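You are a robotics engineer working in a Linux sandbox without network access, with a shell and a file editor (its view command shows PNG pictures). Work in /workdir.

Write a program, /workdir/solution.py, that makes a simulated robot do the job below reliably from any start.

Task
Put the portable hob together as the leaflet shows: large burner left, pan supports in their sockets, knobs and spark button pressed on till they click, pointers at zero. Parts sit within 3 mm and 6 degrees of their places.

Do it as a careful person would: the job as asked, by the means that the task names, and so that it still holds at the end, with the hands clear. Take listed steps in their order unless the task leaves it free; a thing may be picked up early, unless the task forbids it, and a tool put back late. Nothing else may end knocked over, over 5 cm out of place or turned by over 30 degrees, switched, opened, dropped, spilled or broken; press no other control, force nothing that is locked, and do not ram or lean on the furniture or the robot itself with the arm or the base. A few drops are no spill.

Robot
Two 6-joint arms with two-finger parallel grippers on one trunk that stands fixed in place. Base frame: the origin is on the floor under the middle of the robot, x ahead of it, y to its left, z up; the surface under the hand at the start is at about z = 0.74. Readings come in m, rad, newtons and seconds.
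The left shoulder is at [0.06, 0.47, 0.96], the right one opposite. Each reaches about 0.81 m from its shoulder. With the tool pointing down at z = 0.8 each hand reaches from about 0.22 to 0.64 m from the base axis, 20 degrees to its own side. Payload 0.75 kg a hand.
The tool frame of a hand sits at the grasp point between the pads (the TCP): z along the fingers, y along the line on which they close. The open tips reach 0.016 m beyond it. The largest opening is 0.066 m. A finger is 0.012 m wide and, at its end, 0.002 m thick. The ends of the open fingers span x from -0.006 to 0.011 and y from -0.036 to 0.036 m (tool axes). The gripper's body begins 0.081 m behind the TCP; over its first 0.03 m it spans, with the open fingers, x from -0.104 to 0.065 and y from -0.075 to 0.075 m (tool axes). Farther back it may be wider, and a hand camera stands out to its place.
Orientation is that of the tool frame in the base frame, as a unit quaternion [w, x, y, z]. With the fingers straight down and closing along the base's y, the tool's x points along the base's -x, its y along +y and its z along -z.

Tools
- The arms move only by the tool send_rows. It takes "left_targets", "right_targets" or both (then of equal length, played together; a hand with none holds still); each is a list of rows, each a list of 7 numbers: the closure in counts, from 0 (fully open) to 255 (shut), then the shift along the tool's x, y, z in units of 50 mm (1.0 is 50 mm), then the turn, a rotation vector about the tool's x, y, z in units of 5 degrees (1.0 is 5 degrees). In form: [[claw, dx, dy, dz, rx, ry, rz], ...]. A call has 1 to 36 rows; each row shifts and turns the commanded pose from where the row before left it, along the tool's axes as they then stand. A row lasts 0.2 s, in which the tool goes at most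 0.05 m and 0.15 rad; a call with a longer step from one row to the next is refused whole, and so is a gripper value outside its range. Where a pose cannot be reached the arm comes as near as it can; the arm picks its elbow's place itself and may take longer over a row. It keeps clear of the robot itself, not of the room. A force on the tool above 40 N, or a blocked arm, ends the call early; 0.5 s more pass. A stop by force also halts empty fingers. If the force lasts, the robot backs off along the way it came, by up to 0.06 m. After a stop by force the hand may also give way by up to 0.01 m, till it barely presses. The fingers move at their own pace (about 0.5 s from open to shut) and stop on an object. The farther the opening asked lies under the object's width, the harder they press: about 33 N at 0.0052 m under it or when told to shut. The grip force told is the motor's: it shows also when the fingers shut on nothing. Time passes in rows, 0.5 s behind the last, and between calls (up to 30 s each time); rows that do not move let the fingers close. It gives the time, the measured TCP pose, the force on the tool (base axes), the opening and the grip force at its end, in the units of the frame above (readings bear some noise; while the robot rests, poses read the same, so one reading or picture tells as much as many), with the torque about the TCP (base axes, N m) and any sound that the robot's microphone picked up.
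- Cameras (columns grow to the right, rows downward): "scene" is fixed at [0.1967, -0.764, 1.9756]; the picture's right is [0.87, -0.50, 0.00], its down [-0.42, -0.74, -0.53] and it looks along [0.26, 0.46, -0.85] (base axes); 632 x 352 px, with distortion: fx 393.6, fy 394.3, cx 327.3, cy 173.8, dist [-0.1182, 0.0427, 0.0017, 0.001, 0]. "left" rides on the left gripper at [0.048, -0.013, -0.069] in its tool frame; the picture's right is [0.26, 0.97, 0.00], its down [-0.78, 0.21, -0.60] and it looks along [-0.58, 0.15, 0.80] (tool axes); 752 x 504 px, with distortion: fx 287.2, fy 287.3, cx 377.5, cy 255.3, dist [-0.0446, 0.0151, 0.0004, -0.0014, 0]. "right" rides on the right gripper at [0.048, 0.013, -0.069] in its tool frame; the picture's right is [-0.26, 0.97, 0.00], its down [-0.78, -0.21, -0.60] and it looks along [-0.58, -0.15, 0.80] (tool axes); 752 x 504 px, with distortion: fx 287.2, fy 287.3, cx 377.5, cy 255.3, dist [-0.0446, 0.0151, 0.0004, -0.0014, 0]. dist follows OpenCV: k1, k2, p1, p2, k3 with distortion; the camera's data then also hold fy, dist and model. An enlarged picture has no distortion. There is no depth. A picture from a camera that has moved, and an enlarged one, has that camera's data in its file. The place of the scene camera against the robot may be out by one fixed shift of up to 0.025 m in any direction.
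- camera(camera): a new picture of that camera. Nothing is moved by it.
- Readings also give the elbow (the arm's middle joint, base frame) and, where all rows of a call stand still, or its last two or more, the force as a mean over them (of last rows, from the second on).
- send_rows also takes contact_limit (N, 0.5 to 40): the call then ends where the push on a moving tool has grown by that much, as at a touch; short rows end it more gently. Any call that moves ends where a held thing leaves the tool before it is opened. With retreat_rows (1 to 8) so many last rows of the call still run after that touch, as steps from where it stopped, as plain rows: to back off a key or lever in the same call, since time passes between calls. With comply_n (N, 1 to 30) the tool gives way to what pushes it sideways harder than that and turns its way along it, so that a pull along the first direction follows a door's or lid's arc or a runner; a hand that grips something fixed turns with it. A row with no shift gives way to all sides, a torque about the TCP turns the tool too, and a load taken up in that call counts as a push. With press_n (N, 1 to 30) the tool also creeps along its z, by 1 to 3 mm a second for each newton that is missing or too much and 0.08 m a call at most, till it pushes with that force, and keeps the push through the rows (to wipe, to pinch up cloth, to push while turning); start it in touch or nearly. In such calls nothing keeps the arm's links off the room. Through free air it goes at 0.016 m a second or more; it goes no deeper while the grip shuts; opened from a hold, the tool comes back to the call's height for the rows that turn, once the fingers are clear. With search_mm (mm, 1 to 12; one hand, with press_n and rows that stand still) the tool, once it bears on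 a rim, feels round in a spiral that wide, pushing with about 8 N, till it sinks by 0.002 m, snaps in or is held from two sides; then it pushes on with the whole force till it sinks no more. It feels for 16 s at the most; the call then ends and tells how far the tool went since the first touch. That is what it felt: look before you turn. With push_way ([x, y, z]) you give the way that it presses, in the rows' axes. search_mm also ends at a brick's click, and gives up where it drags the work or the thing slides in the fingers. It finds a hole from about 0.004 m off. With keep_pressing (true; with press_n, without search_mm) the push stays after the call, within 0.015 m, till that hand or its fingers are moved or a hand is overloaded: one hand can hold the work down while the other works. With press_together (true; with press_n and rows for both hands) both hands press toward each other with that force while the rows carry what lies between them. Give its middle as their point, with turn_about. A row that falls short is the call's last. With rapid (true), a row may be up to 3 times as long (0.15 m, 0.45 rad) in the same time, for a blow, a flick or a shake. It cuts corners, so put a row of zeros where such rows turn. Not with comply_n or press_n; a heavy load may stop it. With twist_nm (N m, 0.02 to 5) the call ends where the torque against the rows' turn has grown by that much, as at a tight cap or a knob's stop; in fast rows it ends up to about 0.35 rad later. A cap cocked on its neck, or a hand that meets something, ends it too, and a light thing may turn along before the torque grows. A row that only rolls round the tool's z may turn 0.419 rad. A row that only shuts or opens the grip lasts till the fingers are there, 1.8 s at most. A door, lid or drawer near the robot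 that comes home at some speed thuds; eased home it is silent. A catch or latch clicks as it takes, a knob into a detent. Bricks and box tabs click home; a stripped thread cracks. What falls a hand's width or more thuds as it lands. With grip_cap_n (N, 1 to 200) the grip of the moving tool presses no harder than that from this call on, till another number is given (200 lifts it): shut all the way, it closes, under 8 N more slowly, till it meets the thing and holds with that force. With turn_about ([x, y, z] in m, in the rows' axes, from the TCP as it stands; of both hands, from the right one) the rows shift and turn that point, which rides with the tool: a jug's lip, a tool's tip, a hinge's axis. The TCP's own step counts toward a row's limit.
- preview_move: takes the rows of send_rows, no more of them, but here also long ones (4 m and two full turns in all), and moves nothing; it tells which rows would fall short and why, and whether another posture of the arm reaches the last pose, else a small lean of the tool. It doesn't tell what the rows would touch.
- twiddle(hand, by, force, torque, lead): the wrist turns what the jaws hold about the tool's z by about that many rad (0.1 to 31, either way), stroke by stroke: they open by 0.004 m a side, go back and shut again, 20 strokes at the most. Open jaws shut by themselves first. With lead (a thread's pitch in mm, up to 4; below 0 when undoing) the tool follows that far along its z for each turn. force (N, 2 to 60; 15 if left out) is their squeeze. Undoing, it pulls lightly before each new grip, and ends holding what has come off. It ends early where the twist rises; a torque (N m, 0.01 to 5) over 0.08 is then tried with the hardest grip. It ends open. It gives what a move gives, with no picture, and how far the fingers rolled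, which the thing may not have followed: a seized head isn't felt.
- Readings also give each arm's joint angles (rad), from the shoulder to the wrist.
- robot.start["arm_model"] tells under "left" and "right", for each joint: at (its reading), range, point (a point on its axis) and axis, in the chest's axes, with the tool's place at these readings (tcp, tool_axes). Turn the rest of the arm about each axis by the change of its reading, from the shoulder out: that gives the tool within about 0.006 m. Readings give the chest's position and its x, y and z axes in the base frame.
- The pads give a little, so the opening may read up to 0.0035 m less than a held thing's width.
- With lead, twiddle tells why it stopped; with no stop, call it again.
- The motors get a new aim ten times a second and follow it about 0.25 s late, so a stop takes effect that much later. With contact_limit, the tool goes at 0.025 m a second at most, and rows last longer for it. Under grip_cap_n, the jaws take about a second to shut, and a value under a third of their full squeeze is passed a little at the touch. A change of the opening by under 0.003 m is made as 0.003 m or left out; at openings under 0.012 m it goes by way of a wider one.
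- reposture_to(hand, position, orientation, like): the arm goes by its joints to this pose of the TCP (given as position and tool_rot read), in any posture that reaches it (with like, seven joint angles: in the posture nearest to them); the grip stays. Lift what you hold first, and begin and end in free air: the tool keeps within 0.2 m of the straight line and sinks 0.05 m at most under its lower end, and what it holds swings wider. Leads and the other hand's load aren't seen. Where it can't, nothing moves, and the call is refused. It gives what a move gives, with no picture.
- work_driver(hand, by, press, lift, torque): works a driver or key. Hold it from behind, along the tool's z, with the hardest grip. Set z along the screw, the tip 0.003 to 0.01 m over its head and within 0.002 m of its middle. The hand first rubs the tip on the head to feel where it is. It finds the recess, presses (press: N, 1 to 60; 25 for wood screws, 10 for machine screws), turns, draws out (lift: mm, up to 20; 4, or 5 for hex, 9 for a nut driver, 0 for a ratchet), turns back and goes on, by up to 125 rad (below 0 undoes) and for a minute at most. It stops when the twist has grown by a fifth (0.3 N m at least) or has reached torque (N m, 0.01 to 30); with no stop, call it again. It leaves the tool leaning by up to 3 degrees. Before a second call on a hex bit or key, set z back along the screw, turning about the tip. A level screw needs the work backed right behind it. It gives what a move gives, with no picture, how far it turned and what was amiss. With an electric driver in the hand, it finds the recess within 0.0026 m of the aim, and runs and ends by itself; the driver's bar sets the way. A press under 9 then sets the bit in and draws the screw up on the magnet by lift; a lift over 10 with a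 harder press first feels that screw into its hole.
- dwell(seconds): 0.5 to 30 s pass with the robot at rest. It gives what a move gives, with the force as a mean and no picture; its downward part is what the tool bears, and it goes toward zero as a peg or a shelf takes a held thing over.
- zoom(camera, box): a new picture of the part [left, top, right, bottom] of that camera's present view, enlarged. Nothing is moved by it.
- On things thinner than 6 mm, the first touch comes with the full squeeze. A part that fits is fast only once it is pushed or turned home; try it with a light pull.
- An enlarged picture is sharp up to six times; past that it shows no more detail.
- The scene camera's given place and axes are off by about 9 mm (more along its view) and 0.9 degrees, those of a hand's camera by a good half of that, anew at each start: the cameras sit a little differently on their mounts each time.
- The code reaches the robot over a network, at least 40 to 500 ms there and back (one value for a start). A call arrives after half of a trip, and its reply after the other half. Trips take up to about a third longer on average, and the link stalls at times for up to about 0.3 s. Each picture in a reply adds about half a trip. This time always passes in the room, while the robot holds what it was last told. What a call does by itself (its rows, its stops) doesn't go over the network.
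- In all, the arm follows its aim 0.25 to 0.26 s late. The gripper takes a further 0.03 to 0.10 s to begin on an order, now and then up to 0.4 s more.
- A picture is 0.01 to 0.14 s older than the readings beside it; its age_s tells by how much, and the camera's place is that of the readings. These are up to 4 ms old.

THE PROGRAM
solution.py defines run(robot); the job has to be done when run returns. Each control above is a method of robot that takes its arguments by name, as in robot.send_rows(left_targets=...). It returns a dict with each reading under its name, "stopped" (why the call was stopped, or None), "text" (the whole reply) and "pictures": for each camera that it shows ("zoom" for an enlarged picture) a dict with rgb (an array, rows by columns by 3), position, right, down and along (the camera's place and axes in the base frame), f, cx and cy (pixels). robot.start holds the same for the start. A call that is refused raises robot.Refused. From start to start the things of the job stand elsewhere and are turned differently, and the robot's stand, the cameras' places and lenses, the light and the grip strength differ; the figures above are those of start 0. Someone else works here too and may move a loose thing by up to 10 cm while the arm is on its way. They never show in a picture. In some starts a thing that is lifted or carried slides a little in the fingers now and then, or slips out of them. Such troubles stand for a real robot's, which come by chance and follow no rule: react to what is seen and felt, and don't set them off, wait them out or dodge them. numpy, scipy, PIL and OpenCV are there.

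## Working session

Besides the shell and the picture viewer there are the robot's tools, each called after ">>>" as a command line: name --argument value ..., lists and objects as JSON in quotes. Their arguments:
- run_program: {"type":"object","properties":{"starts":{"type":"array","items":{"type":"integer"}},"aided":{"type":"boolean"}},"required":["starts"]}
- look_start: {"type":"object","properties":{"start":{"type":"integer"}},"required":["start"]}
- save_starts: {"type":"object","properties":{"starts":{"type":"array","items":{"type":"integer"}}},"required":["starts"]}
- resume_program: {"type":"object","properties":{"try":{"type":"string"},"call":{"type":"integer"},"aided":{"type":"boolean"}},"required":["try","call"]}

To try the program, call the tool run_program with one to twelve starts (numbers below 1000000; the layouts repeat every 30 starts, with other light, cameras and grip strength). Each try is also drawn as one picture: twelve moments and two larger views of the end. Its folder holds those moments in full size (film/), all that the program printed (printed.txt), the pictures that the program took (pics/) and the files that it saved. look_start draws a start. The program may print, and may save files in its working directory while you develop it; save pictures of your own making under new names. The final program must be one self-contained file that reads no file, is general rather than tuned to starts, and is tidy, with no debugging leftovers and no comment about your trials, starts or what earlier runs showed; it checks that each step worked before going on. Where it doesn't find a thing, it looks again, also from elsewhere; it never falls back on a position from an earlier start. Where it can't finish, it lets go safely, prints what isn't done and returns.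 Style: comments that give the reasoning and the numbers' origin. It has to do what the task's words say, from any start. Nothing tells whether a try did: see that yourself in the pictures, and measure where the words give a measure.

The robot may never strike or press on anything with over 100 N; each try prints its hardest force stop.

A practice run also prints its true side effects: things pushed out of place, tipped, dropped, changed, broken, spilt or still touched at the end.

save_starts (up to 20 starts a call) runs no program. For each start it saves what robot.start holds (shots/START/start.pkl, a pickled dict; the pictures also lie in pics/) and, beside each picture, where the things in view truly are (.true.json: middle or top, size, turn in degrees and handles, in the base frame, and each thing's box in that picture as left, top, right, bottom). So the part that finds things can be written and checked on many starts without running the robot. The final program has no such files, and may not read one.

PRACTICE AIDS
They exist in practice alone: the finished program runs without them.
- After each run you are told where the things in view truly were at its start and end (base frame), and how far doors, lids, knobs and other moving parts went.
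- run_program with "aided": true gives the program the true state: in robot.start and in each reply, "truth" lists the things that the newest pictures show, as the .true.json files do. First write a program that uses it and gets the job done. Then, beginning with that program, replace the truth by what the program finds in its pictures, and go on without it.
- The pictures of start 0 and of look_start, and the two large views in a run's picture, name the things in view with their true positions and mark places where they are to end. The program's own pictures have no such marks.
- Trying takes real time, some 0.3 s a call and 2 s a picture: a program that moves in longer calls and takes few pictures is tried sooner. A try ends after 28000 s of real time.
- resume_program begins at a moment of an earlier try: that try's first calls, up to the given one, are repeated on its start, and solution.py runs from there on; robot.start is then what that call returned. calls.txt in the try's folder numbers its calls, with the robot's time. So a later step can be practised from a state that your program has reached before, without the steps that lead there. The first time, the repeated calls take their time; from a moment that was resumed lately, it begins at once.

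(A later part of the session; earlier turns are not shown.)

```bash
cd /workdir && cat src/c_parts.py
```

```text
# ---------------------------------------------------------------- the parts
# A part's frame lies in the middle of its underside, with z up.

def brightness(colours):
    return float(np.median(colours.max(axis=1))) if len(colours) else np.nan


def tint(colours):
    """The median colour over its strongest channel."""
    colour = np.median(colours, axis=0) + 4 if len(colours) else np.full(3, np.nan)
    return colour / colour.max()


def bar_outline(middle, tangent, width, height, eye):
    """Both silhouette edges of a dark level bar of rectangular section."""
    side = np.cross(tangent, UP)
    right = np.cross(tangent, eye - middle)
    corner = side * np.sign(np.sum(right * side, axis=1))[:, None] * width / 2 + UP * np.sign(right[:, 2:]) * height / 2
    return np.vstack([np.c_[middle + s * corner, tangent, np.full(len(middle), s)] for s in (1, -1)])


class Kind:
    """A sort of part. The defaults are those of a round one that is pinched across its diameter."""

    symmetry = 0          # 0: round; n: the same after 1/n of a turn
    sharpest = 3.0        # pixels per mm beyond which detail only disturbs the outline
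    on_top = True         # whether it still lies open when all is done
    clicks = False        # whether it is pressed home
    entry = 5.0           # how far above its seat it meets what guides it
    sway = 0.2            # how far it may turn in the fingers, as far as a picture can tell

    def __init__(self, radius, height, grip_height):
        self.radius, self.height, self.grip_height = radius, height, grip_height
        self.key = radius, height                 # the circle (radius, z) by which it is first spotted
        self.width = 2 * radius                   # between the fingers when it is held
        self.opening = min(self.width + 14, FULL_OPENING)
        self.columns = np.array([[0, 0, radius, height]])

    def hides(self, eye, X):
        return hidden_by(prism(self.radius + 1, 0, self.height + 0.5), eye, X)

    def fills(self, opening):
        """Whether shut fingers at that opening hold it; their pads give by up to 3.5 mm."""
        return max(self.width - 4, 0.6) < opening < self.width + 2

    def grips(self):
        """Grip poses and their costs: a leaning hand reaches farther, and with its camera on top it sees best."""
        lean, roll = grid(np.arange(10, 49, 3) * DEG, [0, np.pi]).T
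        poses = shift(0, 0, self.grip_height) @ leaning(0, lean, roll)
        return poses, np.where(roll > 0, np.abs(lean - 0.4), 1 + 8 * lean)

    def way_out(self, grip):
        """The line on which the open fingers come and go, as a step that rises by 1 mm."""
        return UP

    def hull(self):
        return np.vstack([ring_points(self.radius, self.height / 2, 12), ring_points(self.radius / 2, 0, 6)])


class Liner(Kind):
    entry, on_top = 16.0, False

    def __init__(self):
        super().__init__(57.5, 14.0, 7.5)
        self.key, self.width, self.opening = (56.6, 14.0), 2.0, 10.0

    def outline(self, eye):
        floor, skirt, bore = circle(44.7, 2, 0, 64), circle(57.5, 12.3, 0, 80), circle(19.6, 0, 0, 40)
        rise = (eye[2] - 2) / np.maximum(np.sum(np.cross(floor[:, 3:6], UP) * (eye - floor[:, :3]), axis=1), 1e-3)
        edges = [circle(57.5, 14, 0, 80), floor[rise > 1.2], circle(19.6, 2, 0, 40)]
        if norm(eye) < 200:        # from near by the sheet's thickness shows, and one edge could pass for the next
            edges += [circle(55.7, 14, 0, 80), skirt[facing(skirt, eye)], bore[~facing(bore, eye)]]
        return np.vstack(edges)

    def hides(self, eye, X):
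        on_floor = eye + (X - eye) * np.minimum((eye[2] - 2) / (eye[2] - X[:, 2:]), 1)
        return super().hides(eye, X) & (norm(on_floor[:, :2]) > 19) & (X[:, 2] < norm(X[:, :2]).clip(47) - 43)

    def plausible(self, view, T):
        return tint(view.colours(apply(T, ring_points(33, 2, 24)))).min() > 0.7

    def grips(self):
        """Too wide for the hand, it is taken by its wall, which slopes at 47 degrees, 8 mm down from the rim."""
        return shift(-51.1, 0, self.grip_height) @ leaning(0, 43.3 * DEG, np.array([1, -1]) * np.pi / 2), np.zeros(2)

    def way_out(self, grip):
        return grip[:3, 2] / grip[2, 2]          # along the wall

    def hull(self):
        return np.vstack([ring_points(57.5, 12, 24), ring_points(45, 0, 24), ring_points(25, 0, 8)])


class Head(Kind):
    entry, on_top = 16.0, False

    def __init__(self, radius):
        super().__init__(radius, 33.0, 20.0)

    def outline(self, eye):
        return np.vstack([circle(self.radius, 33, 0, 64), circle(self.radius - 3, 33, 0, 48), circle(7.9, 26.4, 1, 32)])

    def plausible(self, view, T):
        floor = view.colours(apply(T, ring_points(12, 27, 12)))
        return tint(floor).min() > 0.7 and brightness(view.colours(apply(T, ring_points(3, 27, 6)))) < 0.75 * brightness(floor)


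class Ring(Kind):
    on_top = False
    sharpest = 1.3        # blurs away the teeth, which are 1.7 mm deep
    sway = 0.004          # the teeth and the bore's wall mimic a tilt

    def __init__(self, radius, bore):
        super().__init__(radius, 16.0, 9.0)
        self.bore, self.key = bore, (radius - 0.8, 16.0)

    def outline(self, eye):
        foot = circle(self.bore + 1, 0, 0, 48)
        foot = foot[norm(foot[:, :2] + (eye[:2] - foot[:, :2]) * 16 / eye[2]) < self.bore - 0.5]       # seen through the bore
        return np.vstack([circle(self.radius - 0.7, 15.5, 0, 72), circle(self.bore + 0.7, 15.5, 0, 48), foot])

    def plausible(self, view, T):
        red, green, blue = tint(view.colours(apply(T, ring_points((self.radius + self.bore) / 2, 16, 24))))
        return red > 0.95 and green > 0.5 and blue < 0.85 * green


class Cap(Kind):
    sway = 0.004          # a disc's silhouette hardly shows a tilt

    def __init__(self, radius):
        super().__init__(radius, 13.0, 7.5)
        self.key = radius, 9.5

    def outline(self, eye):
        return drum(self.radius, 5.3, 10.8, eye, 0, 96)

    def plausible(self, view, T):
        """Dark, grey and smooth: other round things have edges inside."""
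        X = apply(T, np.vstack([ring_points(self.radius * k, 12, 16) for k in (0.15, 0.3, 0.45, 0.6, 0.75)]))
        top, round_it = view.colours(X), view.colours(apply(T, ring_points(self.radius + 10, 0, 24)))
        if not (tint(top).min() > 0.7 and brightness(top) < 0.85 * brightness(round_it)):
            return False
        return np.mean(norm(view.sample(view.project(X[view.sees(X)]), view.slope(1)))) < 0.43


class Support(Kind):
    """Four legs on a circle of 68 mm, a hoop round them, and a prong inward from the top of each."""

    symmetry, entry = 4, 6.5

    def __init__(self):
        super().__init__(71.0, 61.0, 52.0)
        self.key, self.width, self.opening = (68.0, 22.5), 4.7, 18.0
        prongs = np.vstack([ring_points(r, 61, 4) for r in np.linspace(39, 68, 5)])
        self.columns = np.insert(np.vstack([prongs, ring_points(68, 26, 48)]), 2, 4.0, axis=1)

    def hides(self, eye, X):
        under, over = (norm((X + (eye - X) * (z - X[:, 2:]) / (eye[2] - X[:, 2:]))[:, :2]) for z in (19, 26))
        hoop = (np.minimum(under, over) < 72) & (np.maximum(under, over) > 64) & (X[:, 2] < 19)
        prong, leg = box([35, -3.3, 53], [72, 3.3, 62]), box([64, -3.8, 0], [72, 3.8, 53])
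        quarters = turn(2, np.arange(4) * np.pi / 2)
        return np.any([hoop] + [hidden_by(bar, apply(T, eye), apply(T, X)) for T in quarters for bar in (prong, leg)], axis=0)

    def outline(self, eye):
        hoop = circle(67.9, 22.5, 0, 72)
        hoop = hoop[np.abs(hoop[:, :2]).min(axis=1) > 8]
        bars = [bar_outline(hoop[:, :3], hoop[:, 3:6], 6, 6, eye)]
        for out in ring_points(1, 0, 4):
            prong = line(36 * out + 57.5 * UP, 65 * out + 57.5 * UP, 0, 8, 0.1)
            bars.append(bar_outline(prong[:, :3], prong[:, 3:6], 4.7, 7, eye))
            leg = np.vstack([line(68 * out + a * UP, 68 * out + b * UP, 0, 5, 0.1) for a, b in ((1, 18), (28, 53))])
            right = 2.9 * unit(np.cross(UP, eye - 68 * out))
            if eye[2] < 5 * norm((eye - 68 * out)[:2]):
                bars += [leg + [*(s * right), 0, 0, 0, s] for s in (1, -1)]
        return np.vstack(bars)

    def plausible(self, view, T):
        hoop, inside = (brightness(view.colours(apply(T, ring_points(r, 22.5, 36)))) for r in (68, 57))
        return hoop < 0.85 * inside

    def grips(self):
        """By a prong, near its inner end, where the weight has the least lever."""
        lean, roll = grid(np.arange(0, 31, 5) * DEG, [0, np.pi]).T
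        return shift(-44, 0, self.grip_height) @ leaning(0, lean, roll), 2 * np.abs(lean - 0.45) + 0.5 * (roll == 0)

    def hull(self):
        return np.vstack([ring_points(68, 0, 4), ring_points(70, 19.5, 24), ring_points(36, 54, 4)])


class Knob(Kind):
    """A round foot with a bar on top; the white pointer lies along x."""

    symmetry, clicks, entry, sway = 1, True, 12.0, 0.03

    def __init__(self):
        super().__init__(18.0, 27.4, 17.5)
        self.key, self.width, self.opening = (17.0, 6.5), 11.0, 25.0

    def outline(self, eye):
        foot, shoulder = circle(17.9, 0, 1, 72), circle(16.2, 12.7, 1, 72)
        foot = np.where(facing(foot, eye, 0.13)[:, None], foot, shoulder)
        bar = box([-17, -6.5, 13], [17, 6.5, 28])
        pointer = polygon([(2, -1.63), (13.7, -1.63), (13.7, 1.63), (2, 1.63)], 27.4, -1, 6)
        return np.vstack([foot[~hidden_by(bar, eye, foot[:, :3])], pointer])

    def plausible(self, view, T):
        foot, round_it = (brightness(view.colours(apply(T, ring_points(r, z, 16)))) for r, z in ((11, 14.7), (28, 0)))
        pointer = view.colours(apply(T, ring_points(9, 27.4, 36)))
        return foot < 0.55 * round_it and pointer.max(initial=0) > 2.5 * foot

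    def grips(self):
        """By the bar, which squares it to the hand, with the fingertips just over the foot."""
        lean, roll = grid(np.arange(-30, 31, 5) * DEG, [0, np.pi]).T
        return shift(0, 0, self.grip_height + 5 * np.abs(np.sin(lean))) @ leaning(0, lean, roll), 2 * np.abs(lean)


class Button(Kind):
    clicks, entry, sway = True, 12.0, 0.004

    def __init__(self):
        super().__init__(9.0, 18.0, 9.0)
        self.key = 9.0, 10.0

    def outline(self, eye):
        return np.vstack([drum(9, 0, 16.2, eye, 0, 48), circle(7.05, 18.2, 0, 24)])

    def plausible(self, view, T):
        """Red, where glare does not whiten it."""
        colours = view.colours(apply(T, np.vstack([ring_points(r, 12, 12) for r in (2, 4, 6, 8)]))) + 4
        return np.sum(colours[:, 1:].max(axis=1) < 0.55 * colours[:, 0]) > 14

    def grips(self):
        lean, roll = grid(np.arange(0, 41, 5) * DEG, [0, np.pi]).T
        return shift(0, 0, self.grip_height) @ leaning(0, lean, roll), lean + 0.5 * (roll == 0)


def locate(view, kind, start, aside, depth=3.0, tilt=0.008):
    """Fit a part that stands about upright; aside, depth and tilt say how well its pose is known."""
    view = view.reduced(kind.sharpest / view.scale(start[:3, 3]))
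    return Fit(view, kind.outline, start, [tilt, tilt, 0.05 if kind.symmetry else 1e-4, aside, aside, depth])


def locate_held(view, kind, start, grip, carried):
    """Fit a part in the fingers, where it may have settled a little if it was carried since the last picture.

    Glare and the hob's edges can fake a larger turn or slide, so that counts only if it fits clearly better.
    """
    view = view.reduced(kind.sharpest / view.scale(start[:3, 3]))

    def fit(turns, shifts, search=True):
        return Fit(view, kind.outline, start, [*np.minimum(turns, kind.sway), *shifts], grip, search)

    best = fit([0.02, 0.01, 0.03], [1, 0.7, 1]) if carried else fit([0.002] * 3, [0.3] * 3, search=False)
    turned = fit([0.05, 0.1, 0.04], [1.5, 1, 1.5])
    best = turned if turned.support > max(best.support + 0.08, 0.6) else best
    if best.support < (0.55 if carried else 0.3):
        slid = fit([0.07, 0.2, 0.04], [4, 1, 4])
        best = slid if slid.support > max(best.support + 0.2, 0.65) else best
    return best


def headings(view, kind, T):
    """The pose turned so that a knob's pointer or a support's prongs lie on those in the picture."""
    if not kind.symmetry:
        return T
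    mark = np.array([[6, 0, 27.4], [9, 0, 27.4], [12, 0, 27.4]] if kind.symmetry == 1 else
                    np.vstack([ring_points(r, 60, 4) for r in range(40, 68, 4)]), float)
    turned = T @ turn(2, np.arange(0, 2 * np.pi / kind.symmetry, 1.5 * DEG))
    light = view.sample(view.project(apply(turned, mark))).max(axis=-1).mean(axis=-1)
    light = ndimage.gaussian_filter1d(light, 2, mode='wrap')
    return turned[np.argmax(light) if kind.symmetry == 1 else np.argmin(light)]


def spot(view, kind, level):
    """The poses of all parts of a kind that stand upright at that level, the clearest first.

    They are found as circles of the right size and then checked closely.
    """
    radius, height = kind.key
    cell, half = 1.5, 280                # the picture is laid flat on the circle's level, 840 mm square
    steps = cell * np.arange(-half, half)
    plane = grid(view.eye[0] + steps, view.eye[1] + steps, [level + height])
    pixels = view.project(plane).reshape(2 * half, 2 * half, 2)
    inside = np.all((pixels > 0) & (pixels < view.rgb.shape[1::-1]), axis=-1)
    gy, gx = np.moveaxis(slope_of(view.sample(pixels), 1.5) * inside[..., None], -1, 0)
    doubled = (gx + 1j * gy) ** 2 / (np.hypot(gx, gy) + 1e-6)     # doubling the angle drops the edge's sign
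    reach = np.arange(-int(radius / cell) - 4, int(radius / cell) + 5) * cell
    offset = reach[:, None] + 1j * reach
    bands = (radius - 3.5, radius + 3.5) if kind.symmetry == 4 else (radius,)
    kernel = sum(np.exp(-((np.abs(offset) - band) / 1.5) ** 2) for band in bands)
    kernel = kernel / kernel.sum() * np.exp(2j * np.angle(offset))
    score = sum(cv2.filter2D(np.float32(part(doubled)), -1, np.float32(part(kernel))) for part in (np.real, np.imag))
    peaks = np.flatnonzero((score > 0.22) & (score == ndimage.maximum_filter(score, int(radius / cell) | 1)))
    fits = []
    for peak in peaks[np.argsort(-score.ravel()[peaks])][:12]:
        T = shift(plane[peak] - height * UP)
        if unit(view.eye - plane[peak])[2] > 0.68 and kind.plausible(view, T):      # flatter views deceive
            fit = locate(view, kind, headings(view, kind, T), 2.5)
            fit = locate(view, kind, headings(view, kind, fit.pose), 1.5) if kind.symmetry else fit
            whole = len(kind.outline(apply(inv(fit.pose), view.eye)))
            sound = fit.support > 0.65 and fit.count > 0.45 * whole and abs(fit.pose[2, 3] - level) < 10
            if sound and kind.plausible(view, fit.pose):
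                fits.append(fit)
    # The level is surer than a distance told from the size: slide each along the line of sight onto it.
    return [shift(view.on_level(view.project(apply(fit.pose, height * UP[None])), level + height)[0] - height * UP)
            @ turn(2, yaw_of(fit.pose)) for fit in sorted(fits, key=lambda fit: -fit.support)]
```

```bash
cd /workdir && cat src/g_job.py
```

```text
# ---------------------------------------------------------------- the job

def offset(seat, pose, kind):
    """How far a pose is from a seat: sideways and upward in mm, and turned in rad."""
    miss = inv(seat) @ pose
    return norm(miss[:2, 3]), miss[2, 3], wrap(yaw_of(miss), 2 * np.pi / kind.symmetry) if kind.symmetry else 0.0


class Job:
    def __init__(self, robot):
        self.room = Room()
        self.arms = [Arm(robot, 'right'), Arm(robot, 'left')]
        self.out = list(self.arms)          # the arms that are not parked
        self.arm = self.arms[0]             # the one that moved last
        self.load = None                    # the part that it holds
        self.picked_at = None               # its joint angles where it took that part
        self.hob_here = None                # the hob as seen since it last travelled

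    # -- getting about

    def travel(self, arm, goal):
        """Move an arm, after parking the other: they share the room over the hob."""
        for other in [other for other in self.out if other is not arm]:
            self.park(other)
        self.out, self.arm, self.hob_here = [arm], arm, None
        arm.follow(self.room.path(arm, goal, self.load), pace=42, gain=0.5)

    def park(self, arm):
        home = shift(330, 0.9 * arm.shoulder[1], TABLE + 290) @ leaning(0, 0.1)
        arm.follow(self.room.path(arm, arm.solve(home)[0]), pace=42)
        self.out.remove(arm)

    def go_over(self, arm, place):
        """Go to a new posture from which the camera looks steeply down on a place. Returns whether there is one."""
        q, steepness = self.room.vantages(arm, place, [250])
        if len(q):
            way = norm(q - arm.q)
            arm.claw = 0.0
            self.travel(arm, q[np.argmax(5 * steepness - 0.3 * way - 9 * (way < 0.5))])
        return len(q) > 0

    # -- seeing

    def calibrate(self, arm):
        """Find the hob, and learn from it how far the arm and its camera are from what they read."""
        room, known = self.room, self.room.hob is not None
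        for place in ([room.hob[:3, 3]] if known else []) + list(grid([500, 400], [-60, 100, -220], [HOB_TOP])):
            fit = self.go_over(arm, place) and find_hob(arm.look())
            if fit:
                break
        else:
            raise Setback('the hob is not to be seen')
        room.hob = room.hob if known else on_table(fit.pose)
        tried = [arm.q]
        for _ in range(16):
            if fit:
                arm.note_hob(fit)
                room.hob = arm.calibrate(room.hob, 0.01 if known else 50)
            if len(arm.sightings) >= 6 and arm.knows_fingertips:
                return
            # Each next view is from the posture least like those before, which tells the errors apart.
            q, _ = room.vantages(arm, apply(room.hob, np.array([-50, 0, 0])), [180, 260], 45)
            novelty = np.min([norm((q - seen) * [3, 3, 3, 1, 2, 1]) for seen in tried], axis=0)
            self.travel(arm, q[np.argmax(novelty - 0.35 * norm(q - arm.q))])
            tried.append(arm.q)
            fit = find_hob(arm.look())
            if fit and not arm.knows_fingertips:
                arm.find_fingertips()
        raise Setback('the %s arm could not be calibrated' % arm.side)

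    def see_hob(self, view, place):
        """The hob as this picture shows it round a place on it, which cancels the error left in this posture.

        The wider the search, the more of the hob's outline it takes to be believed.
        """
        room = self.room
        view = view.behind(room.blinds())
        for start, sigma, support, count in ((self.hob_here, [0.003, 0.003, 0.003, 0.8, 0.8, 0.8], 0.6, 15),
                                             (room.hob, [0.006, 0.006, 0.006, 3, 3, 1.5], 0.6, 15),
                                             (room.hob, [0.006, 0.006, 0.05, 20, 20, 1.5], 0.7, 60)):
            fit = start is not None and Fit(view, hob_outline, start, sigma, start @ place)
            if fit and fit.support > support and fit.count > count:
                self.hob_here = fit.pose
                if fit.count > 60 and norm(((fit.pose - room.hob) @ place)[:2, 3]) > 3.5:      # more than the arm errs
                    room.move_hob(on_table(fit.pose))
                break
        self.hob_here = room.hob if self.hob_here is None else self.hob_here
        return self.hob_here

    def accept(self, part, fit):
        """Take over a new measurement of a part. An outline laid on the wrong place finds a support of 0.3 at most."""
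        if fit.support < 0.42 or fit.count < 15:
            part.lose()
            raise Setback('it is not where it was expected')
        part.pose = fit.pose

    def see_held(self, goal):
        """Measure the held part and the hob in one picture. Returns the goal in the base frame, and whether the part was made out."""
        arm, part, hob = self.arm, self.load, self.room.hob
        if not part.kind.fills(arm.opening):
            raise Setback('it has slipped out of the fingers')
        part.pose = arm.grip @ arm.held
        view = arm.look(np.vstack([apply(part.pose, part.kind.hull()), apply(hob @ goal, ring_points(80, 0, 12))]))
        fit = locate_held(view.behind([(hob, hob_hides)]), part.kind, part.pose, arm.grip, self.hob_here is None)
        made_out = fit.support > 0.3 and fit.count > 15
        if made_out:
            part.pose, arm.held = fit.pose, inv(arm.grip) @ fit.pose
        return self.see_hob(view, goal) @ goal, made_out

    def is_seated(self, part):
        """Whether a part that stands free is in its seat, well within the task's 3 mm and 6 degrees.

        Glare or hidden edges can spoil one picture, so it takes three, from different sides, to say no.
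        """
        room, kind = self.room, part.kind
        if part.pose is None or offset(room.hob @ part.seat, part.pose, kind)[0] > 15:
            return False
        for again in (False, True, True):
            if again:
                self.go_over(self.arm, part.pose[:3, 3])
            view = self.arm.look(apply(part.pose, ring_points(85, 0, 12)))
            seat = self.see_hob(view, part.seat) @ part.seat
            view = room.before(view, part)
            start = seat @ turn(2, yaw_of(inv(seat) @ part.pose))
            snug, free = locate(view, kind, start, 1.2, 0.3, 0.003), locate(view, kind, start, 4, 3, 0.03)
            aside, _, turned = offset(seat, snug.pose, kind)
            fits = snug.support > max(0.55, free.support - 0.25) and snug.count > 20
            if fits and aside < 2.7 and abs(turned) < 5 * DEG and (part.clicked or not kind.clicks):
                part.pose = room.hob @ part.seat @ inv(seat) @ snug.pose
                return True
        self.accept(part, snug if fits else free)
        return False

    def take_stock(self, view):
        """Give each part that is missing a place, if the picture shows one of its kind that is not accounted for.

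        Caps are plain discs, which many things resemble. They come last, when the others block the sight.
        """
        room = self.room
        for kind in sorted(dict.fromkeys(part.kind for part in room.parts), key=lambda kind: isinstance(kind, Cap)):
            missing = [part for part in room.parts if part.kind is kind and part.pose is None]
            for level in sorted({BOARD - 2, HOB_TOP} | {HOB_TOP + p.seat[2, 3] for p in missing if p.seat[2, 3] > 10}) if missing else ():
                for pose in spot(room.before(view), kind, level):
                    place = apply(inv(room.hob), pose[:3, 3])
                    rivals = [other for other in room.others(None) if other.kind is kind or not other.fitted]
                    taken = any(norm((other.pose - pose)[:2, 3]) < 20 for other in rivals)
                    if missing and not taken and over_hob(place) == (level > BOARD) and place[0] < LEAFLET_X + 40:
                        missing.pop(0).pose = pose

    def search(self, wanted, near=None):
        """Look over the table till those parts are found: first near a place, or else beside the hob."""
        room = self.room
        cells = grid(np.arange(-220, 141, 30), np.arange(-540, 541, 30), [0.0])
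        beside = ~over_hob(cells)
        cells = apply(room.hob, cells + np.outer(beside, (BOARD - HOB_TOP) * UP))
        apart = norm(cells[:, None] - cells)
        if near is None:
            hope = np.where(beside & (apart[~beside].min(axis=0) < 290) & (np.abs(cells[:, 1] - room.hob[1, 3]) > 200), 1, 0.05)
        else:
            hope = 0.01 + np.exp(-(norm((cells - near)[:, :2]) / 110) ** 2)
        for _ in range(24):
            if all(part.pose is not None for part in wanted):
                break
            nearest = np.argmin([norm(cells - arm.shoulder) for arm in self.arms], axis=0)
            at_work = np.array([arm in self.out for arm in self.arms])
            best = np.argmax((apart < 100) @ hope * (1 + 2 * at_work[nearest]))
            arm = self.arms[nearest[best]]
            q, _ = room.vantages(arm, cells[best], [260, 320])
            hope[apart[best] < 50] *= 0.5
            if len(q):
                seen = in_sight(arm.camera_at(q), cells)
                choice = np.argmax(seen @ hope * (1 - 0.04 * norm(q - arm.q)))
                hope[seen[choice]] *= 0.15
                arm.claw = 0.0
                self.travel(arm, q[choice])
                self.take_stock(arm.look())

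    def look_round(self, part):
        """Find the loose neighbours of a part anew: someone may have moved one into the way."""
        place = part.pose[:3, 3]
        near = [other for other in self.room.others(part) if not other.fitted and norm(other.pose[:3, 3] - place) < 250]
        for other in near:
            other.lose()
        self.search(near, place)

    # -- handling

    def route(self, part):
        """The next move for a part: the arm, the goal in the hob's frame, and the grip there and at the part.

        If no arm can take it straight to its seat, it is first put down where one can.
        """
        room, kind = self.room, part.kind

        def best(source, goal):
            return min(((*room.plan(arm, part, source, room.hob @ goal), arm, goal) for arm in self.arms), key=lambda way: way[0])

        ways = [best(part.pose, part.seat)]
        if ways[0][0] > 7:
            for stop in room.stops(part):
                cost, *way = best(part.pose, stop)
                if np.isfinite(cost):
                    ways.append((cost + best(room.hob @ stop, part.seat)[0], *way))
        cost, *way = min(ways, key=lambda way: way[0])
        if not np.isfinite(cost):
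            part.lose()             # it may have been seen amiss
            raise Setback('no arm can take it to its seat')
        return way

    def pick(self, arm, part, hold):
        """Come down on a part in steps, measuring it on the way, and lift it out of what it stands in."""
        kind, planned = part.kind, part.pose[:3, 3]

        def grip(gap):
            """The grip pose, drawn back till the fingertips are that far over the part."""
            T = upright(part.pose) @ hold
            return T if gap is None else shift(kind.way_out(T) * (gap + kind.height - kind.grip_height)) @ T

        arm.claw = claw_for(kind.opening)
        for gap, aside, depth in ((28, 8, 3), (10, 2, 2)):
            self.travel(arm, arm.reach(grip(gap)))
            view = arm.look(apply(part.pose, ring_points(kind.radius + 2 * aside + 12, kind.height / 2, 12)))
            self.accept(part, locate(self.room.before(view, part), kind, upright(part.pose), aside, depth))
            if norm(part.pose[:3, 3] - planned) > 12:
                raise Setback('it has moved')
        for gap, within in ((6, [4, 1.8, 7]), (None, [2.5, 1.8, 2.2])):
            if not arm.close_in(grip(gap), kind.way_out(grip(gap)), within):
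                arm.follow([arm.reach(grip(40))], pace=12, gain=0)
                self.look_round(part)
                raise Setback('the fingers do not get to it')
        held = inv(arm.grip) @ part.pose
        arm.held = shift(0, -apply(held, hold[:3, 3])[1], 0) @ held          # the fingers centre it as they close
        self.load, self.picked_at, arm.sounds = part, arm.q, ''
        arm.set_opening(0)
        if not kind.fills(arm.opening):
            raise Setback('the fingers did not close on it')
        self.lift(kind.entry + 12)

    def lift(self, height):
        self.arm.follow([self.arm.aim(self.arm.grip[:3, 3] + height * UP)], pace=7, gain=0.3)

    def place(self, goal):
        """Lower the held part into its goal and see that it is in.

        It comes down in steps, so that the shoulder's friction always pulls the same way. The first
        step into the guide is 8 mm, which bears on a rim with 10 N if the part has missed. Bearing
        down makes the soft arm creep outward, so it aims 0.7 mm short, from where a chamfer leads in.
        """
        arm, part, kind = self.arm, self.load, self.load.kind
        home = -kind.entry - 2

        def over(gap):
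            short = 0.7 * unit((arm.shoulder - seat[:3, 3]) * [1, 1, 0])
            return arm.reach(shift(short + (kind.entry + gap) * UP) @ seat @ inv(arm.held), arm.held[:3, 3])

        seat = self.room.hob @ goal
        for _ in range(6):
            self.travel(arm, over(26))
            for gap in (15, 7, None):
                seat, made_out = self.see_held(goal)
                if gap:
                    arm.follow([over(gap)])
            if not made_out:
                raise Setback('it has shifted too far in the fingers')
            depth = max(home, -8)
            arm.follow([over(2), over(depth)], pace=4, gain=0)
            for patience in (2, 1, 0):
                seat, made_out = self.see_held(goal)
                aside, above, _ = offset(seat, part.pose, kind)
                down = made_out and above < (2.5 if depth > home else max(2.5, kind.entry / 2))
                if 'snap' in arm.sounds or down and aside < (1.8 if patience else 2.5):
                    return
                if not (patience and made_out and aside < 3 and (down or above < kind.entry - 2.5)):
                    break
                depth = home
                arm.follow([over(home)], pace=4, gain=np.array([0.6, 0.6, 0]))
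            self.lift(kind.entry + 16 - above)
        raise Setback('it does not go in')

    def press(self):
        """Bear down harder and harder till the part snaps onto its spindle; push fits take up to 30 N."""
        arm, start = self.arm, self.arm.q
        for force in (9, 16, 24, 31):
            if 'snap' in arm.sounds or arm.push(start, force):
                break
        arm.follow([arm.q], gain=0)

    def release(self):
        """Open the fingers and draw them back clear of the part."""
        arm, kind = self.arm, self.load.kind
        self.load.clicked = 'snap' in arm.sounds
        self.load = arm.held = None
        arm.set_opening(kind.opening)
        rise = kind.height - kind.grip_height + 24
        arm.follow([arm.aim(arm.grip[:3, 3] + kind.way_out(arm.grip) * rise)], pace=8, gain=0.3)

    def move(self, part):
        """One leg of a part's way to its seat."""
        start, end, arm, goal = self.route(part)
        self.pick(arm, part, start)
        self.place(goal @ end @ inv(start))
        if part.kind.clicks and goal is part.seat:
            self.press()
        self.release()

    def recover(self):
        """After a setback, free the hand. What it still holds goes back to where it came from, unless it has clicked on."""
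        arm, part = self.arm, self.load
        if part is None:
            return
        clicked = 'snap' in arm.sounds
        if part.kind.fills(arm.opening) and not clicked:
            self.lift(part.kind.entry + 12)
            self.travel(arm, arm.raised(self.picked_at, part.kind.entry + 12))
            arm.follow([self.picked_at], pace=5)
        part.pose = arm.grip @ arm.held
        if not clicked:
            part.lose()
        self.release()

    # -- the whole

    def install(self, part):
        """Bring a part into its seat, starting afresh after each setback."""
        part.fitted = False
        for _ in range(14):
            try:
                self.recover()
                if part.pose is None:
                    self.search([part], part.lost_at)
                part.fitted = self.is_seated(part)
                if part.fitted:
                    return
                if part.pose is not None:
                    self.move(part)
            except Setback as setback:
                print('%s: %s' % (part.name, setback))
        raise Setback('the %s could not be fitted' % part.name)

    def prepare(self):
        for arm in self.arms:
            arm.restart()
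        for arm in self.arms:
            self.calibrate(arm)
        self.search(self.room.parts)

    def review(self):
        """Later steps may have knocked what was fitted before: see to all that lies open on top once more."""
        for side in (LEFT, RIGHT):
            on_top = [part for part in self.room.parts if part.kind.on_top and (part.seat[1, 3] >= 0) == (side > 0)]
            for part in on_top:
                place = part.pose[:3, 3]
                self.go_over(min(self.arms, key=lambda arm: norm(place - arm.shoulder)), place)
                self.install(part)

    def finish(self):
        """Let go, and take the hands clear."""
        self.recover()
        for arm in list(self.out):
            arm.claw = 0.0
            self.park(arm)


def run(robot):
    job = Job(robot)
    try:
        job.prepare()
        for part in job.room.parts:
            job.install(part)
        job.review()
    except (Setback, robot.Refused) as trouble:
        print('Giving up: %s' % trouble)
    for _ in range(3):
        try:
            job.finish()
            break
        except (Setback, robot.Refused) as trouble:
            print('Taking the hands clear: %s' % trouble)
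    missing = [part.name for part in job.room.parts if not part.fitted]
    print('Not fitted: ' + ', '.join(missing) if missing else 'The hob is put together.')
```

```bash
cd /workdir && cat src/f_room.py src/d_hand.py src/c_hob.py
```

```text
# ---------------------------------------------------------------- the room, and ways through it

def hand_points(opening):
    """Points on the hand's underside, in the grip frame: fingers, their rail, the camera, the block opposite."""
    back = np.array([0, 3, 6, 10, 15, 21, 28, 36, 45, 55, 66, 78.0])[:, None]
    edges = [((4.95, 0), (0.37, 0.1)), ((-4.95, 0), (-0.36, 0.1)), ((4.95, 2.1), (0.21, 0.44)), ((-4.95, 2.1), (-0.21, 0.44))]
    finger = np.vstack([[x, y + opening / 2, 0] + back * [dx, dy, -1] for (x, y), (dx, dy) in edges])
    rail = grid([-30, 26], np.linspace(-75, 75, 11), [-95])
    camera = grid([38, 63], [-25, 0, 25], [-82, -105])
    block = grid([-67, -87, -106], [-22, 0, 22], [-106, -130])
    wrist = np.vstack([ring_points(40, z, 8) for z in (-170, -220)])
    return np.vstack([finger, finger * [1, -1, 1], rail, camera, block, wrist])


class Part:
    """One piece of the kit: its seat in the hob's frame, and its pose when it was last seen."""

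    def __init__(self, name, kind, x, y, z, yaw=0.0):
        self.name, self.kind, self.seat = name, kind, shift(x, y, z) @ turn(2, yaw)
        self.pose, self.fitted, self.clicked = None, False, False
        self.lost_at = None         # where to look for it when its pose is not known

    def lose(self):
        if self.pose is not None:
            self.pose, self.lost_at = None, self.pose[:3, 3]


def kit():
    """The parts in the leaflet's order. Of each pair, the one that may have to change hands comes first."""
    liner, support, knob = Liner(), Support(), Knob()
    return [Part('right drip liner', liner, 0, RIGHT, 0), Part('left drip liner', liner, 0, LEFT, 0),
            Part('small burner head', Head(22), 0, RIGHT, 0.5), Part('large burner head', Head(29), 0, LEFT, 0.5),
            Part('large flame ring', Ring(29, 19), 0, LEFT, 28), Part('small flame ring', Ring(22, 12), 0, RIGHT, 28),
            Part('large burner cap', Cap(29), 0, LEFT, 38.5), Part('small burner cap', Cap(22), 0, RIGHT, 38.5),
            Part('left pan support', support, 0, LEFT, 0, 45 * DEG), Part('right pan support', support, 0, RIGHT, 0, 45 * DEG),
            Part('right knob', knob, SPINDLE_X, RIGHT, 1.2), Part('spark button', Button(), SPINDLE_X, 0, 1.2),
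            Part('left knob', knob, SPINDLE_X, LEFT, 1.2)]


class Room:
    """What is known to stand on the table."""

    FAR = 50.0      # clearances are not told apart beyond this

    def __init__(self):
        self.hob = None
        self.parts = kit()

    def others(self, part):
        return [other for other in self.parts if other is not part and other.pose is not None]

    def blinds(self, part=None):
        """All parts but that one, as things that block the sight."""
        return [(other.pose, other.kind.hides) for other in self.others(part)]

    def before(self, view, part=None):
        """The view with all that may hide a part: the hob and the other parts."""
        return view.behind(self.blinds(part) + [(self.hob, hob_hides)])

    def move_hob(self, hob):
        """The hob stands loose; where it is shifted, all that is on it goes along."""
        for part in self.others(None):
            if over_hob(apply(inv(self.hob), part.pose[:3, 3])):
                part.pose = hob @ inv(self.hob) @ part.pose
        self.hob = hob

    def clearance(self, X, part=None):
        """How far each point is from everything but that part."""
        if self.hob is None:
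            return np.minimum(X[..., 2] - HOB_TOP - 70, self.FAR)
        on_hob = apply(inv(self.hob), X)
        body = np.max(np.abs(on_hob - HOB_MIDDLE) - HOB_HALF, axis=-1)
        leaflet = np.maximum(0.9 * (LEAFLET_X + 0.45 * (X[..., 2] - TABLE) - on_hob[..., 0]),      # it leans back
                             np.abs(on_hob[..., 1]) - LEAFLET_HALF)
        floor = BOARD if part is None or part.pose is None else np.clip(part.pose[2, 3], TABLE, BOARD)
        gap = np.minimum.reduce([body, leaflet, X[..., 2] - floor]).clip(max=self.FAR)
        groups = [(other.pose, other.kind.columns) for other in self.others(part)] + [(self.hob, HOB_COLUMNS)]
        for T, columns in groups:
            tops, radii = apply(T, columns[:, [0, 1, 3]]), columns[:, 2]
            near = (X[..., 2] < tops[:, 2].max() + gap) & (norm(X[..., :2] - T[:2, 3]) < (norm(columns[:, :2]) + radii).max() + gap)
            aside = np.abs((X[near][:, :2] @ [1, 1j])[:, None] - tops[:, :2] @ [1, 1j]) - radii
            gap[near] = np.minimum(gap[near], np.maximum(aside, X[near][:, 2:] - tops[:, 2]).min(axis=1))
        return gap

    def costs(self, arm, grips, part):
        """The joint angles for grip poses at a part, and how awkward each is (infinite: not possible)."""
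        q, ok = arm.solve(grips)
        points = hand_points(part.kind.opening)
        margin = 1.5 + 0.05 * norm(points)            # the hand's turn is less certain than its place
        room = np.min(self.clearance(apply(grips[ok], points), part) / margin, axis=-1)
        cost = np.full(ok.shape, np.inf)
        strain = 0.15 / q[ok, 4] + 0.3 / (q[ok, 2] - 0.25) + 0.1 * q[ok, 3] ** 2
        cost[ok] = np.where(room > 0.1, 3 / np.abs(room) + 10 * (room < 1) + strain, np.inf)
        return q, cost

    def plan(self, arm, part, source, goal):
        """The best way for an arm to move a part: its cost, and the grip poses in the part's and the goal's frame."""
        kind = part.kind
        holds, effort = kind.grips()
        steps = kind.symmetry or 72
        turns = turn(2, np.arange(steps) * 2 * np.pi / steps)
        holds = turns @ holds[:, None]
        (q_from, cost_from), (q_to, cost_to) = (self.costs(arm, T @ holds, part) for T in (source, goal))
        total = effort[:, None, None] + cost_from[:, :, None] + cost_to[:, None]
        total += 0.1 * np.abs(q_from[:, :, None] - q_to[:, None]).max(axis=-1)
        grip, i, j = np.unravel_index(np.argmin(total), total.shape)
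        return total[grip, i, j], holds[grip, i], holds[grip, j]

    def stops(self, part):
        """Free places on the hob, in its frame, where a part can be put down and taken anew."""
        kind = part.kind
        if kind.entry > 10 and not kind.clicks:          # it has a hole or a stem: on a burner's boss
            twins = [other for other in self.parts if type(other.kind) is type(kind) and other is not part]
            return [twin.seat for twin in twins if twin.pose is None or norm((self.hob @ twin.seat - twin.pose)[:2, 3]) > 40]
        places = [shift(SPINDLE_X, y, 0) for y in (45, -45, 145, -145)]
        rim = ring_points(kind.radius, 5, 16)
        free = [T for T in places if self.clearance(apply(self.hob @ T, rim), part).min() > 4]
        return [T @ turn(2, yaw) for T in free for yaw in np.arange(0, 360 if kind.symmetry else 1, 20) * DEG]

    def path(self, arm, goal, load=None):
        """Joint angles up, across and down to the goal, no higher than clears the hand and its load."""
        points = hand_points(arm.opening)
        if load is not None:
            points = np.vstack([points, apply(arm.held, load.kind.hull())])
        ends = np.array([arm.q, goal])
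        lowest = apply(arm.grip_at(ends), points)[..., 2].min(axis=1)
        at_ends = self.clearance(apply(arm.grip_at(ends), points), load).min(axis=1)
        wanted = 22.0 if np.abs(goal - arm.q).max() > 0.2 else min(at_ends.min() - 2, 22.0)
        for level in lowest.min() + np.arange(0, 260, 10):
            raised = np.array([arm.raised(q, max(level - z, 0)) for q, z in zip(ends, lowest)])
            if self.clearance(apply(arm.grip_at(np.linspace(*raised, 30)), points), load).min() >= wanted:
                break
        return [q for q, z in zip(raised, lowest) if level > z] + [goal]

    def vantages(self, arm, target, distances, margin=30.0):
        """Joint angles from which the camera sees the target past the fingers, and how steeply it looks down."""
        azimuth, lean, roll, distance = grid(np.arange(-7, 8) * 0.25, np.arange(1, 8) * 0.12,
                                             np.arange(8) * np.pi / 4, distances).T
        grips = leaning(azimuth, lean, roll)
        cameras = grips @ arm.grip_to_camera
        rays = cameras[:, :3, :3] @ unit(np.array([0, -0.42, 1]))
        grips[:, :3, 3] = target - rays * distance[:, None] - cameras[:, :3, 3]
        q, ok = arm.solve(grips)
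        ok &= (rays[:, 2] < -0.7) & (np.abs(q[:, 3]) < 2) & (q[:, 4] > 0.3) & (q[:, 2] > 0.45)
        ok[ok] = self.clearance(apply(grips[ok], hand_points(FULL_OPENING))).min(axis=1) >= margin
        return q[ok], -rays[ok, 2]


# ---------------------------------------------------------------- the hand
# The grip frame has the tool's axes; its origin is midway between the very ends of the fingers.

def claw_for(opening):
    return float(np.clip(255 * (1 - opening / FULL_OPENING), 0, 255))


def finger_outline(opening):
    """The edges near both fingertips that the hand's camera sees against the ground."""
    lines = []
    for side in (1, -1):
        front, back = np.array([4.95, side * opening / 2, 0]), np.array([-4.95, side * opening / 2, 0])
        outer = front + [0, side * 2.1, 0]
        chain = [(outer + 24 * np.array([0.203, side * 0.437, -1]), outer), (front, back),
                 (back, back + 30 * np.array([-0.358, side * 0.1, -1]))]
        lines += [line(a, b, side, 16, 0.12) for a, b in chain]
    return np.vstack(lines)


def finger_solids(opening, margin=1.2):
    """Each finger as a wedge, with the block at its root."""
    solids = []
    for side in (1, -1):
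        wedge = np.array([[0, 0, 1, 0], [0, -1, -0.1, 0], [0, 1, 0.437, 2.1], [-1, 0, 0.358, 4.95],
                          [1, 0, 0.37, 4.95], [1, 0.47, 0.41, 5.95]])
        root = np.array([[0, 0, 1, -50], [0, -1, -0.1, 0], [0, 1, 0, 45], [-1, 0, 0, 35], [1, 0, 0.2, 13]])
        for planes in (wedge, root):
            planes = np.vstack([planes, [0, 0, -1, 62.0]])          # cut off before the camera
            planes[:, 3] += planes[:, 1] * opening / 2 + margin * norm(planes[:, :3])
            solids.append(planes * [1, side, 1, 1])
    return solids


def in_sight(cameras, X):
    """Which points a camera sees well: from above, and beyond the open fingers or between them."""
    c = apply(inv(cameras), X)
    across, down = np.abs(c[..., 0] / c[..., 2]), c[..., 1] / c[..., 2]
    free = np.where(down < -0.36, (across < 1.1) & (down > -0.76), (across < 0.2) & (down < 0.6))
    return free & (c[..., 2] > 0) & (cameras[:, None, 2, 3] - X[:, 2] > 0.75 * norm(c))


# ---------------------------------------------------------------- the hob
# Its frame lies on its top, midway between the burners, x to the back and y to the left.
# All sizes of the hob and its parts were measured in enlarged pictures.

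TABLE = 740.0            # height of the work surface, from the robot's description
BOARD = TABLE + 8        # the boards that the parts lie on
HOB_TOP = TABLE + 57
LEFT, RIGHT = 90.0, -90.0          # y of the burners and of their knobs
SOCKET = 48.1                      # the sockets lie this far from a burner in x and in y
SPINDLE_X = -120.0
SOCKETS = [(x, y + dy) for y in (LEFT, RIGHT) for x in (SOCKET, -SOCKET) for dy in (SOCKET, -SOCKET)]
HOB_MIDDLE, HOB_HALF = np.array([-23, 0, -30]), np.array([129, 185, 30])           # its body
HOB_COLUMNS = np.array([(0, y, 19, 16) for y in (LEFT, RIGHT)] + [(x, y, 7, 6.5) for x, y in SOCKETS]
                       + [(SPINDLE_X, y, 3, 12) for y in (LEFT, 0, RIGHT)])         # x, y, radius, height
LEAFLET_X, LEAFLET_HALF = 135.0, 330.0       # the leaflet's foot is at least this far back, and within this y
DARK_SPOTS = np.array(SOCKETS + [(-89.7, y) for y in (LEFT, RIGHT)])             # sockets and printed zeros
RED_SPOTS = np.array([(x, y + dy) for y in (LEFT, RIGHT) for x, dy in ((-117.2, 27.15), (-143, 0))])


def on_table(hob):
    """The hob's pose with the height and the level that the table gives it."""
    return shift(hob[0, 3], hob[1, 3], HOB_TOP) @ turn(2, yaw_of(hob))


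def over_hob(X):
    """Which points, given in the hob's frame, lie over its top."""
    return np.all(np.abs(X - HOB_MIDDLE)[..., :2] < HOB_HALF[:2], axis=-1)


def hob_hides(eye, X):
    """Which points the hob's body and the burners' bosses hide from the eye."""
    body = box(HOB_MIDDLE - HOB_HALF, HOB_MIDDLE + HOB_HALF - 5 * UP)
    bosses = [hidden_by(prism(21, 0, 17), eye - [0, y, 0], X - [0, y, 0]) for y in (LEFT, RIGHT)]
    return np.any([hidden_by(body, eye, X), *bosses], axis=0)


def hob_marks():
    """The printed zero and the two red flames round each spindle."""
    a = np.arange(20) * np.pi / 10
    rounded = np.c_[np.cos(a), np.sin(a)]
    rounded = np.sign(rounded) * np.abs(rounded) ** (2 / 2.6) * [6.25, 4.13]     # a superellipse
    marks = []
    for y in (LEFT, RIGHT):
        marks.append(polygon(rounded + [-89.7, y + 0.4], 0, 1, 1))
        for dy, tip, widest, end, half in ((27.15, -107.9, -119.9, -123.7, 4.4), (0.05, -137.2, -144.4, -147.1, 2.23)):
            marks.append(polygon([(tip, y + dy), (widest, y + dy + half), (end, y + dy), (widest, y + dy - half)], 0, 1))
    return np.vstack(marks)


HOB_MARKS = hob_marks()


def hob_outline(eye):
    bosses = [circle(r, 15.8, contrast, 32, (0, y)) for y in (LEFT, RIGHT) for r, contrast in ((17.5, 0), (11.9, 1))]
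    return np.vstack([HOB_MARKS] + bosses + [drum(6.95, 0, 6.45, eye, 1, 32, centre) for centre in SOCKETS])


def spots_on_white(view):
    """The pixels of small dark and of small red spots on a white ground."""
    grey = view.rgb.mean(axis=2)
    ground = cv2.morphologyEx(cv2.GaussianBlur(grey, (0, 0), 1), cv2.MORPH_CLOSE, np.ones((61, 61)))
    red, green = view.rgb[..., 0], view.rgb[..., 1]
    is_red = (red - green > 0.25 * ground) & (red > 1.5 * green)
    kinds = []
    for mask in ((grey < 0.55 * ground) & ~is_red, is_red):
        _, _, stats, middles = cv2.connectedComponentsWithStats(ndimage.binary_fill_holes(mask).astype(np.uint8))
        spots = []
        for (_, _, width, height, area), middle in zip(stats[1:], middles[1:]):
            if 10 <= area <= 4000 and area > 0.3 * width * height:
                round_it = middle + ring_points(0.5 * max(width, height) + 4, 0, 16)[:, :2]
                colour = np.median(view.sample(round_it), axis=0)
                if colour.min() > max(0.75 * colour.max(), 70):
                    spots.append(middle)
        kinds.append(np.array(spots).reshape(-1, 2))
    return kinds


def find_hob(view):
    """The hob's pose from its pattern of spots, wherever it stands and with a camera some degrees off."""
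    dark, red = spots_on_white(view)
    pixels = np.vstack([dark, red])
    if len(pixels) < 6:
        return None
    seen = view.on_level(pixels, HOB_TOP)[:, :2] @ [1, 1j]
    model = np.vstack([DARK_SPOTS, RED_SPOTS]) @ [1, 1j]
    other_kind = (np.arange(len(model)) < len(DARK_SPOTS))[:, None] != (np.arange(len(seen)) < len(dark))
    # Two pairs of spots fix a turn, a shift and a scale; the other spots vote.
    m, s = np.nonzero(~other_kind)
    i, j = np.triu_indices(len(m), 1)
    apart = np.abs(model[m[j]] - model[m[i]]) > 80
    i, j = i[apart], j[apart]
    factor = (seen[s[j]] - seen[s[i]]) / (model[m[j]] - model[m[i]])
    likely = (np.abs(np.abs(factor) - 1) < 0.25) & (factor.real > 0)       # the knobs face the robot
    if not likely.any():
        return None
    factor, origin = factor[likely], (seen[s[i]] - factor * model[m[i]])[likely]
    misses = np.abs((origin[:, None] + factor[:, None] * model)[..., None] - seen) + 1e3 * other_kind
    best = np.argmax(np.maximum(0, 1 - (misses.min(axis=2) / 14) ** 2).sum(axis=1))
    hit = misses[best].min(axis=1) < 14
    if hit.sum() < 6:
        return None
    spots = np.c_[model.real, model.imag, 3.0 * (np.arange(len(model)) < len(SOCKETS))][hit]
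    pixels = pixels[misses[best].argmin(axis=1)][hit]
    start = shift(origin[best].real, origin[best].imag, HOB_TOP) @ turn(2, np.angle(factor[best]))
    sigma = np.array([0.1, 0.1, 0.3, 50, 50, 30])

    def errors(x):
        return np.r_[(view.project(apply(start @ pose_of(x), spots)) - pixels).ravel(), x / sigma]

    rough = start @ pose_of(least_squares(errors, np.zeros(6), loss='soft_l1', x_scale=sigma).x)
    fit = Fit(view, hob_outline, rough, sigma, search=False)
    return fit if fit.support > 0.5 and fit.count > 80 else None
```

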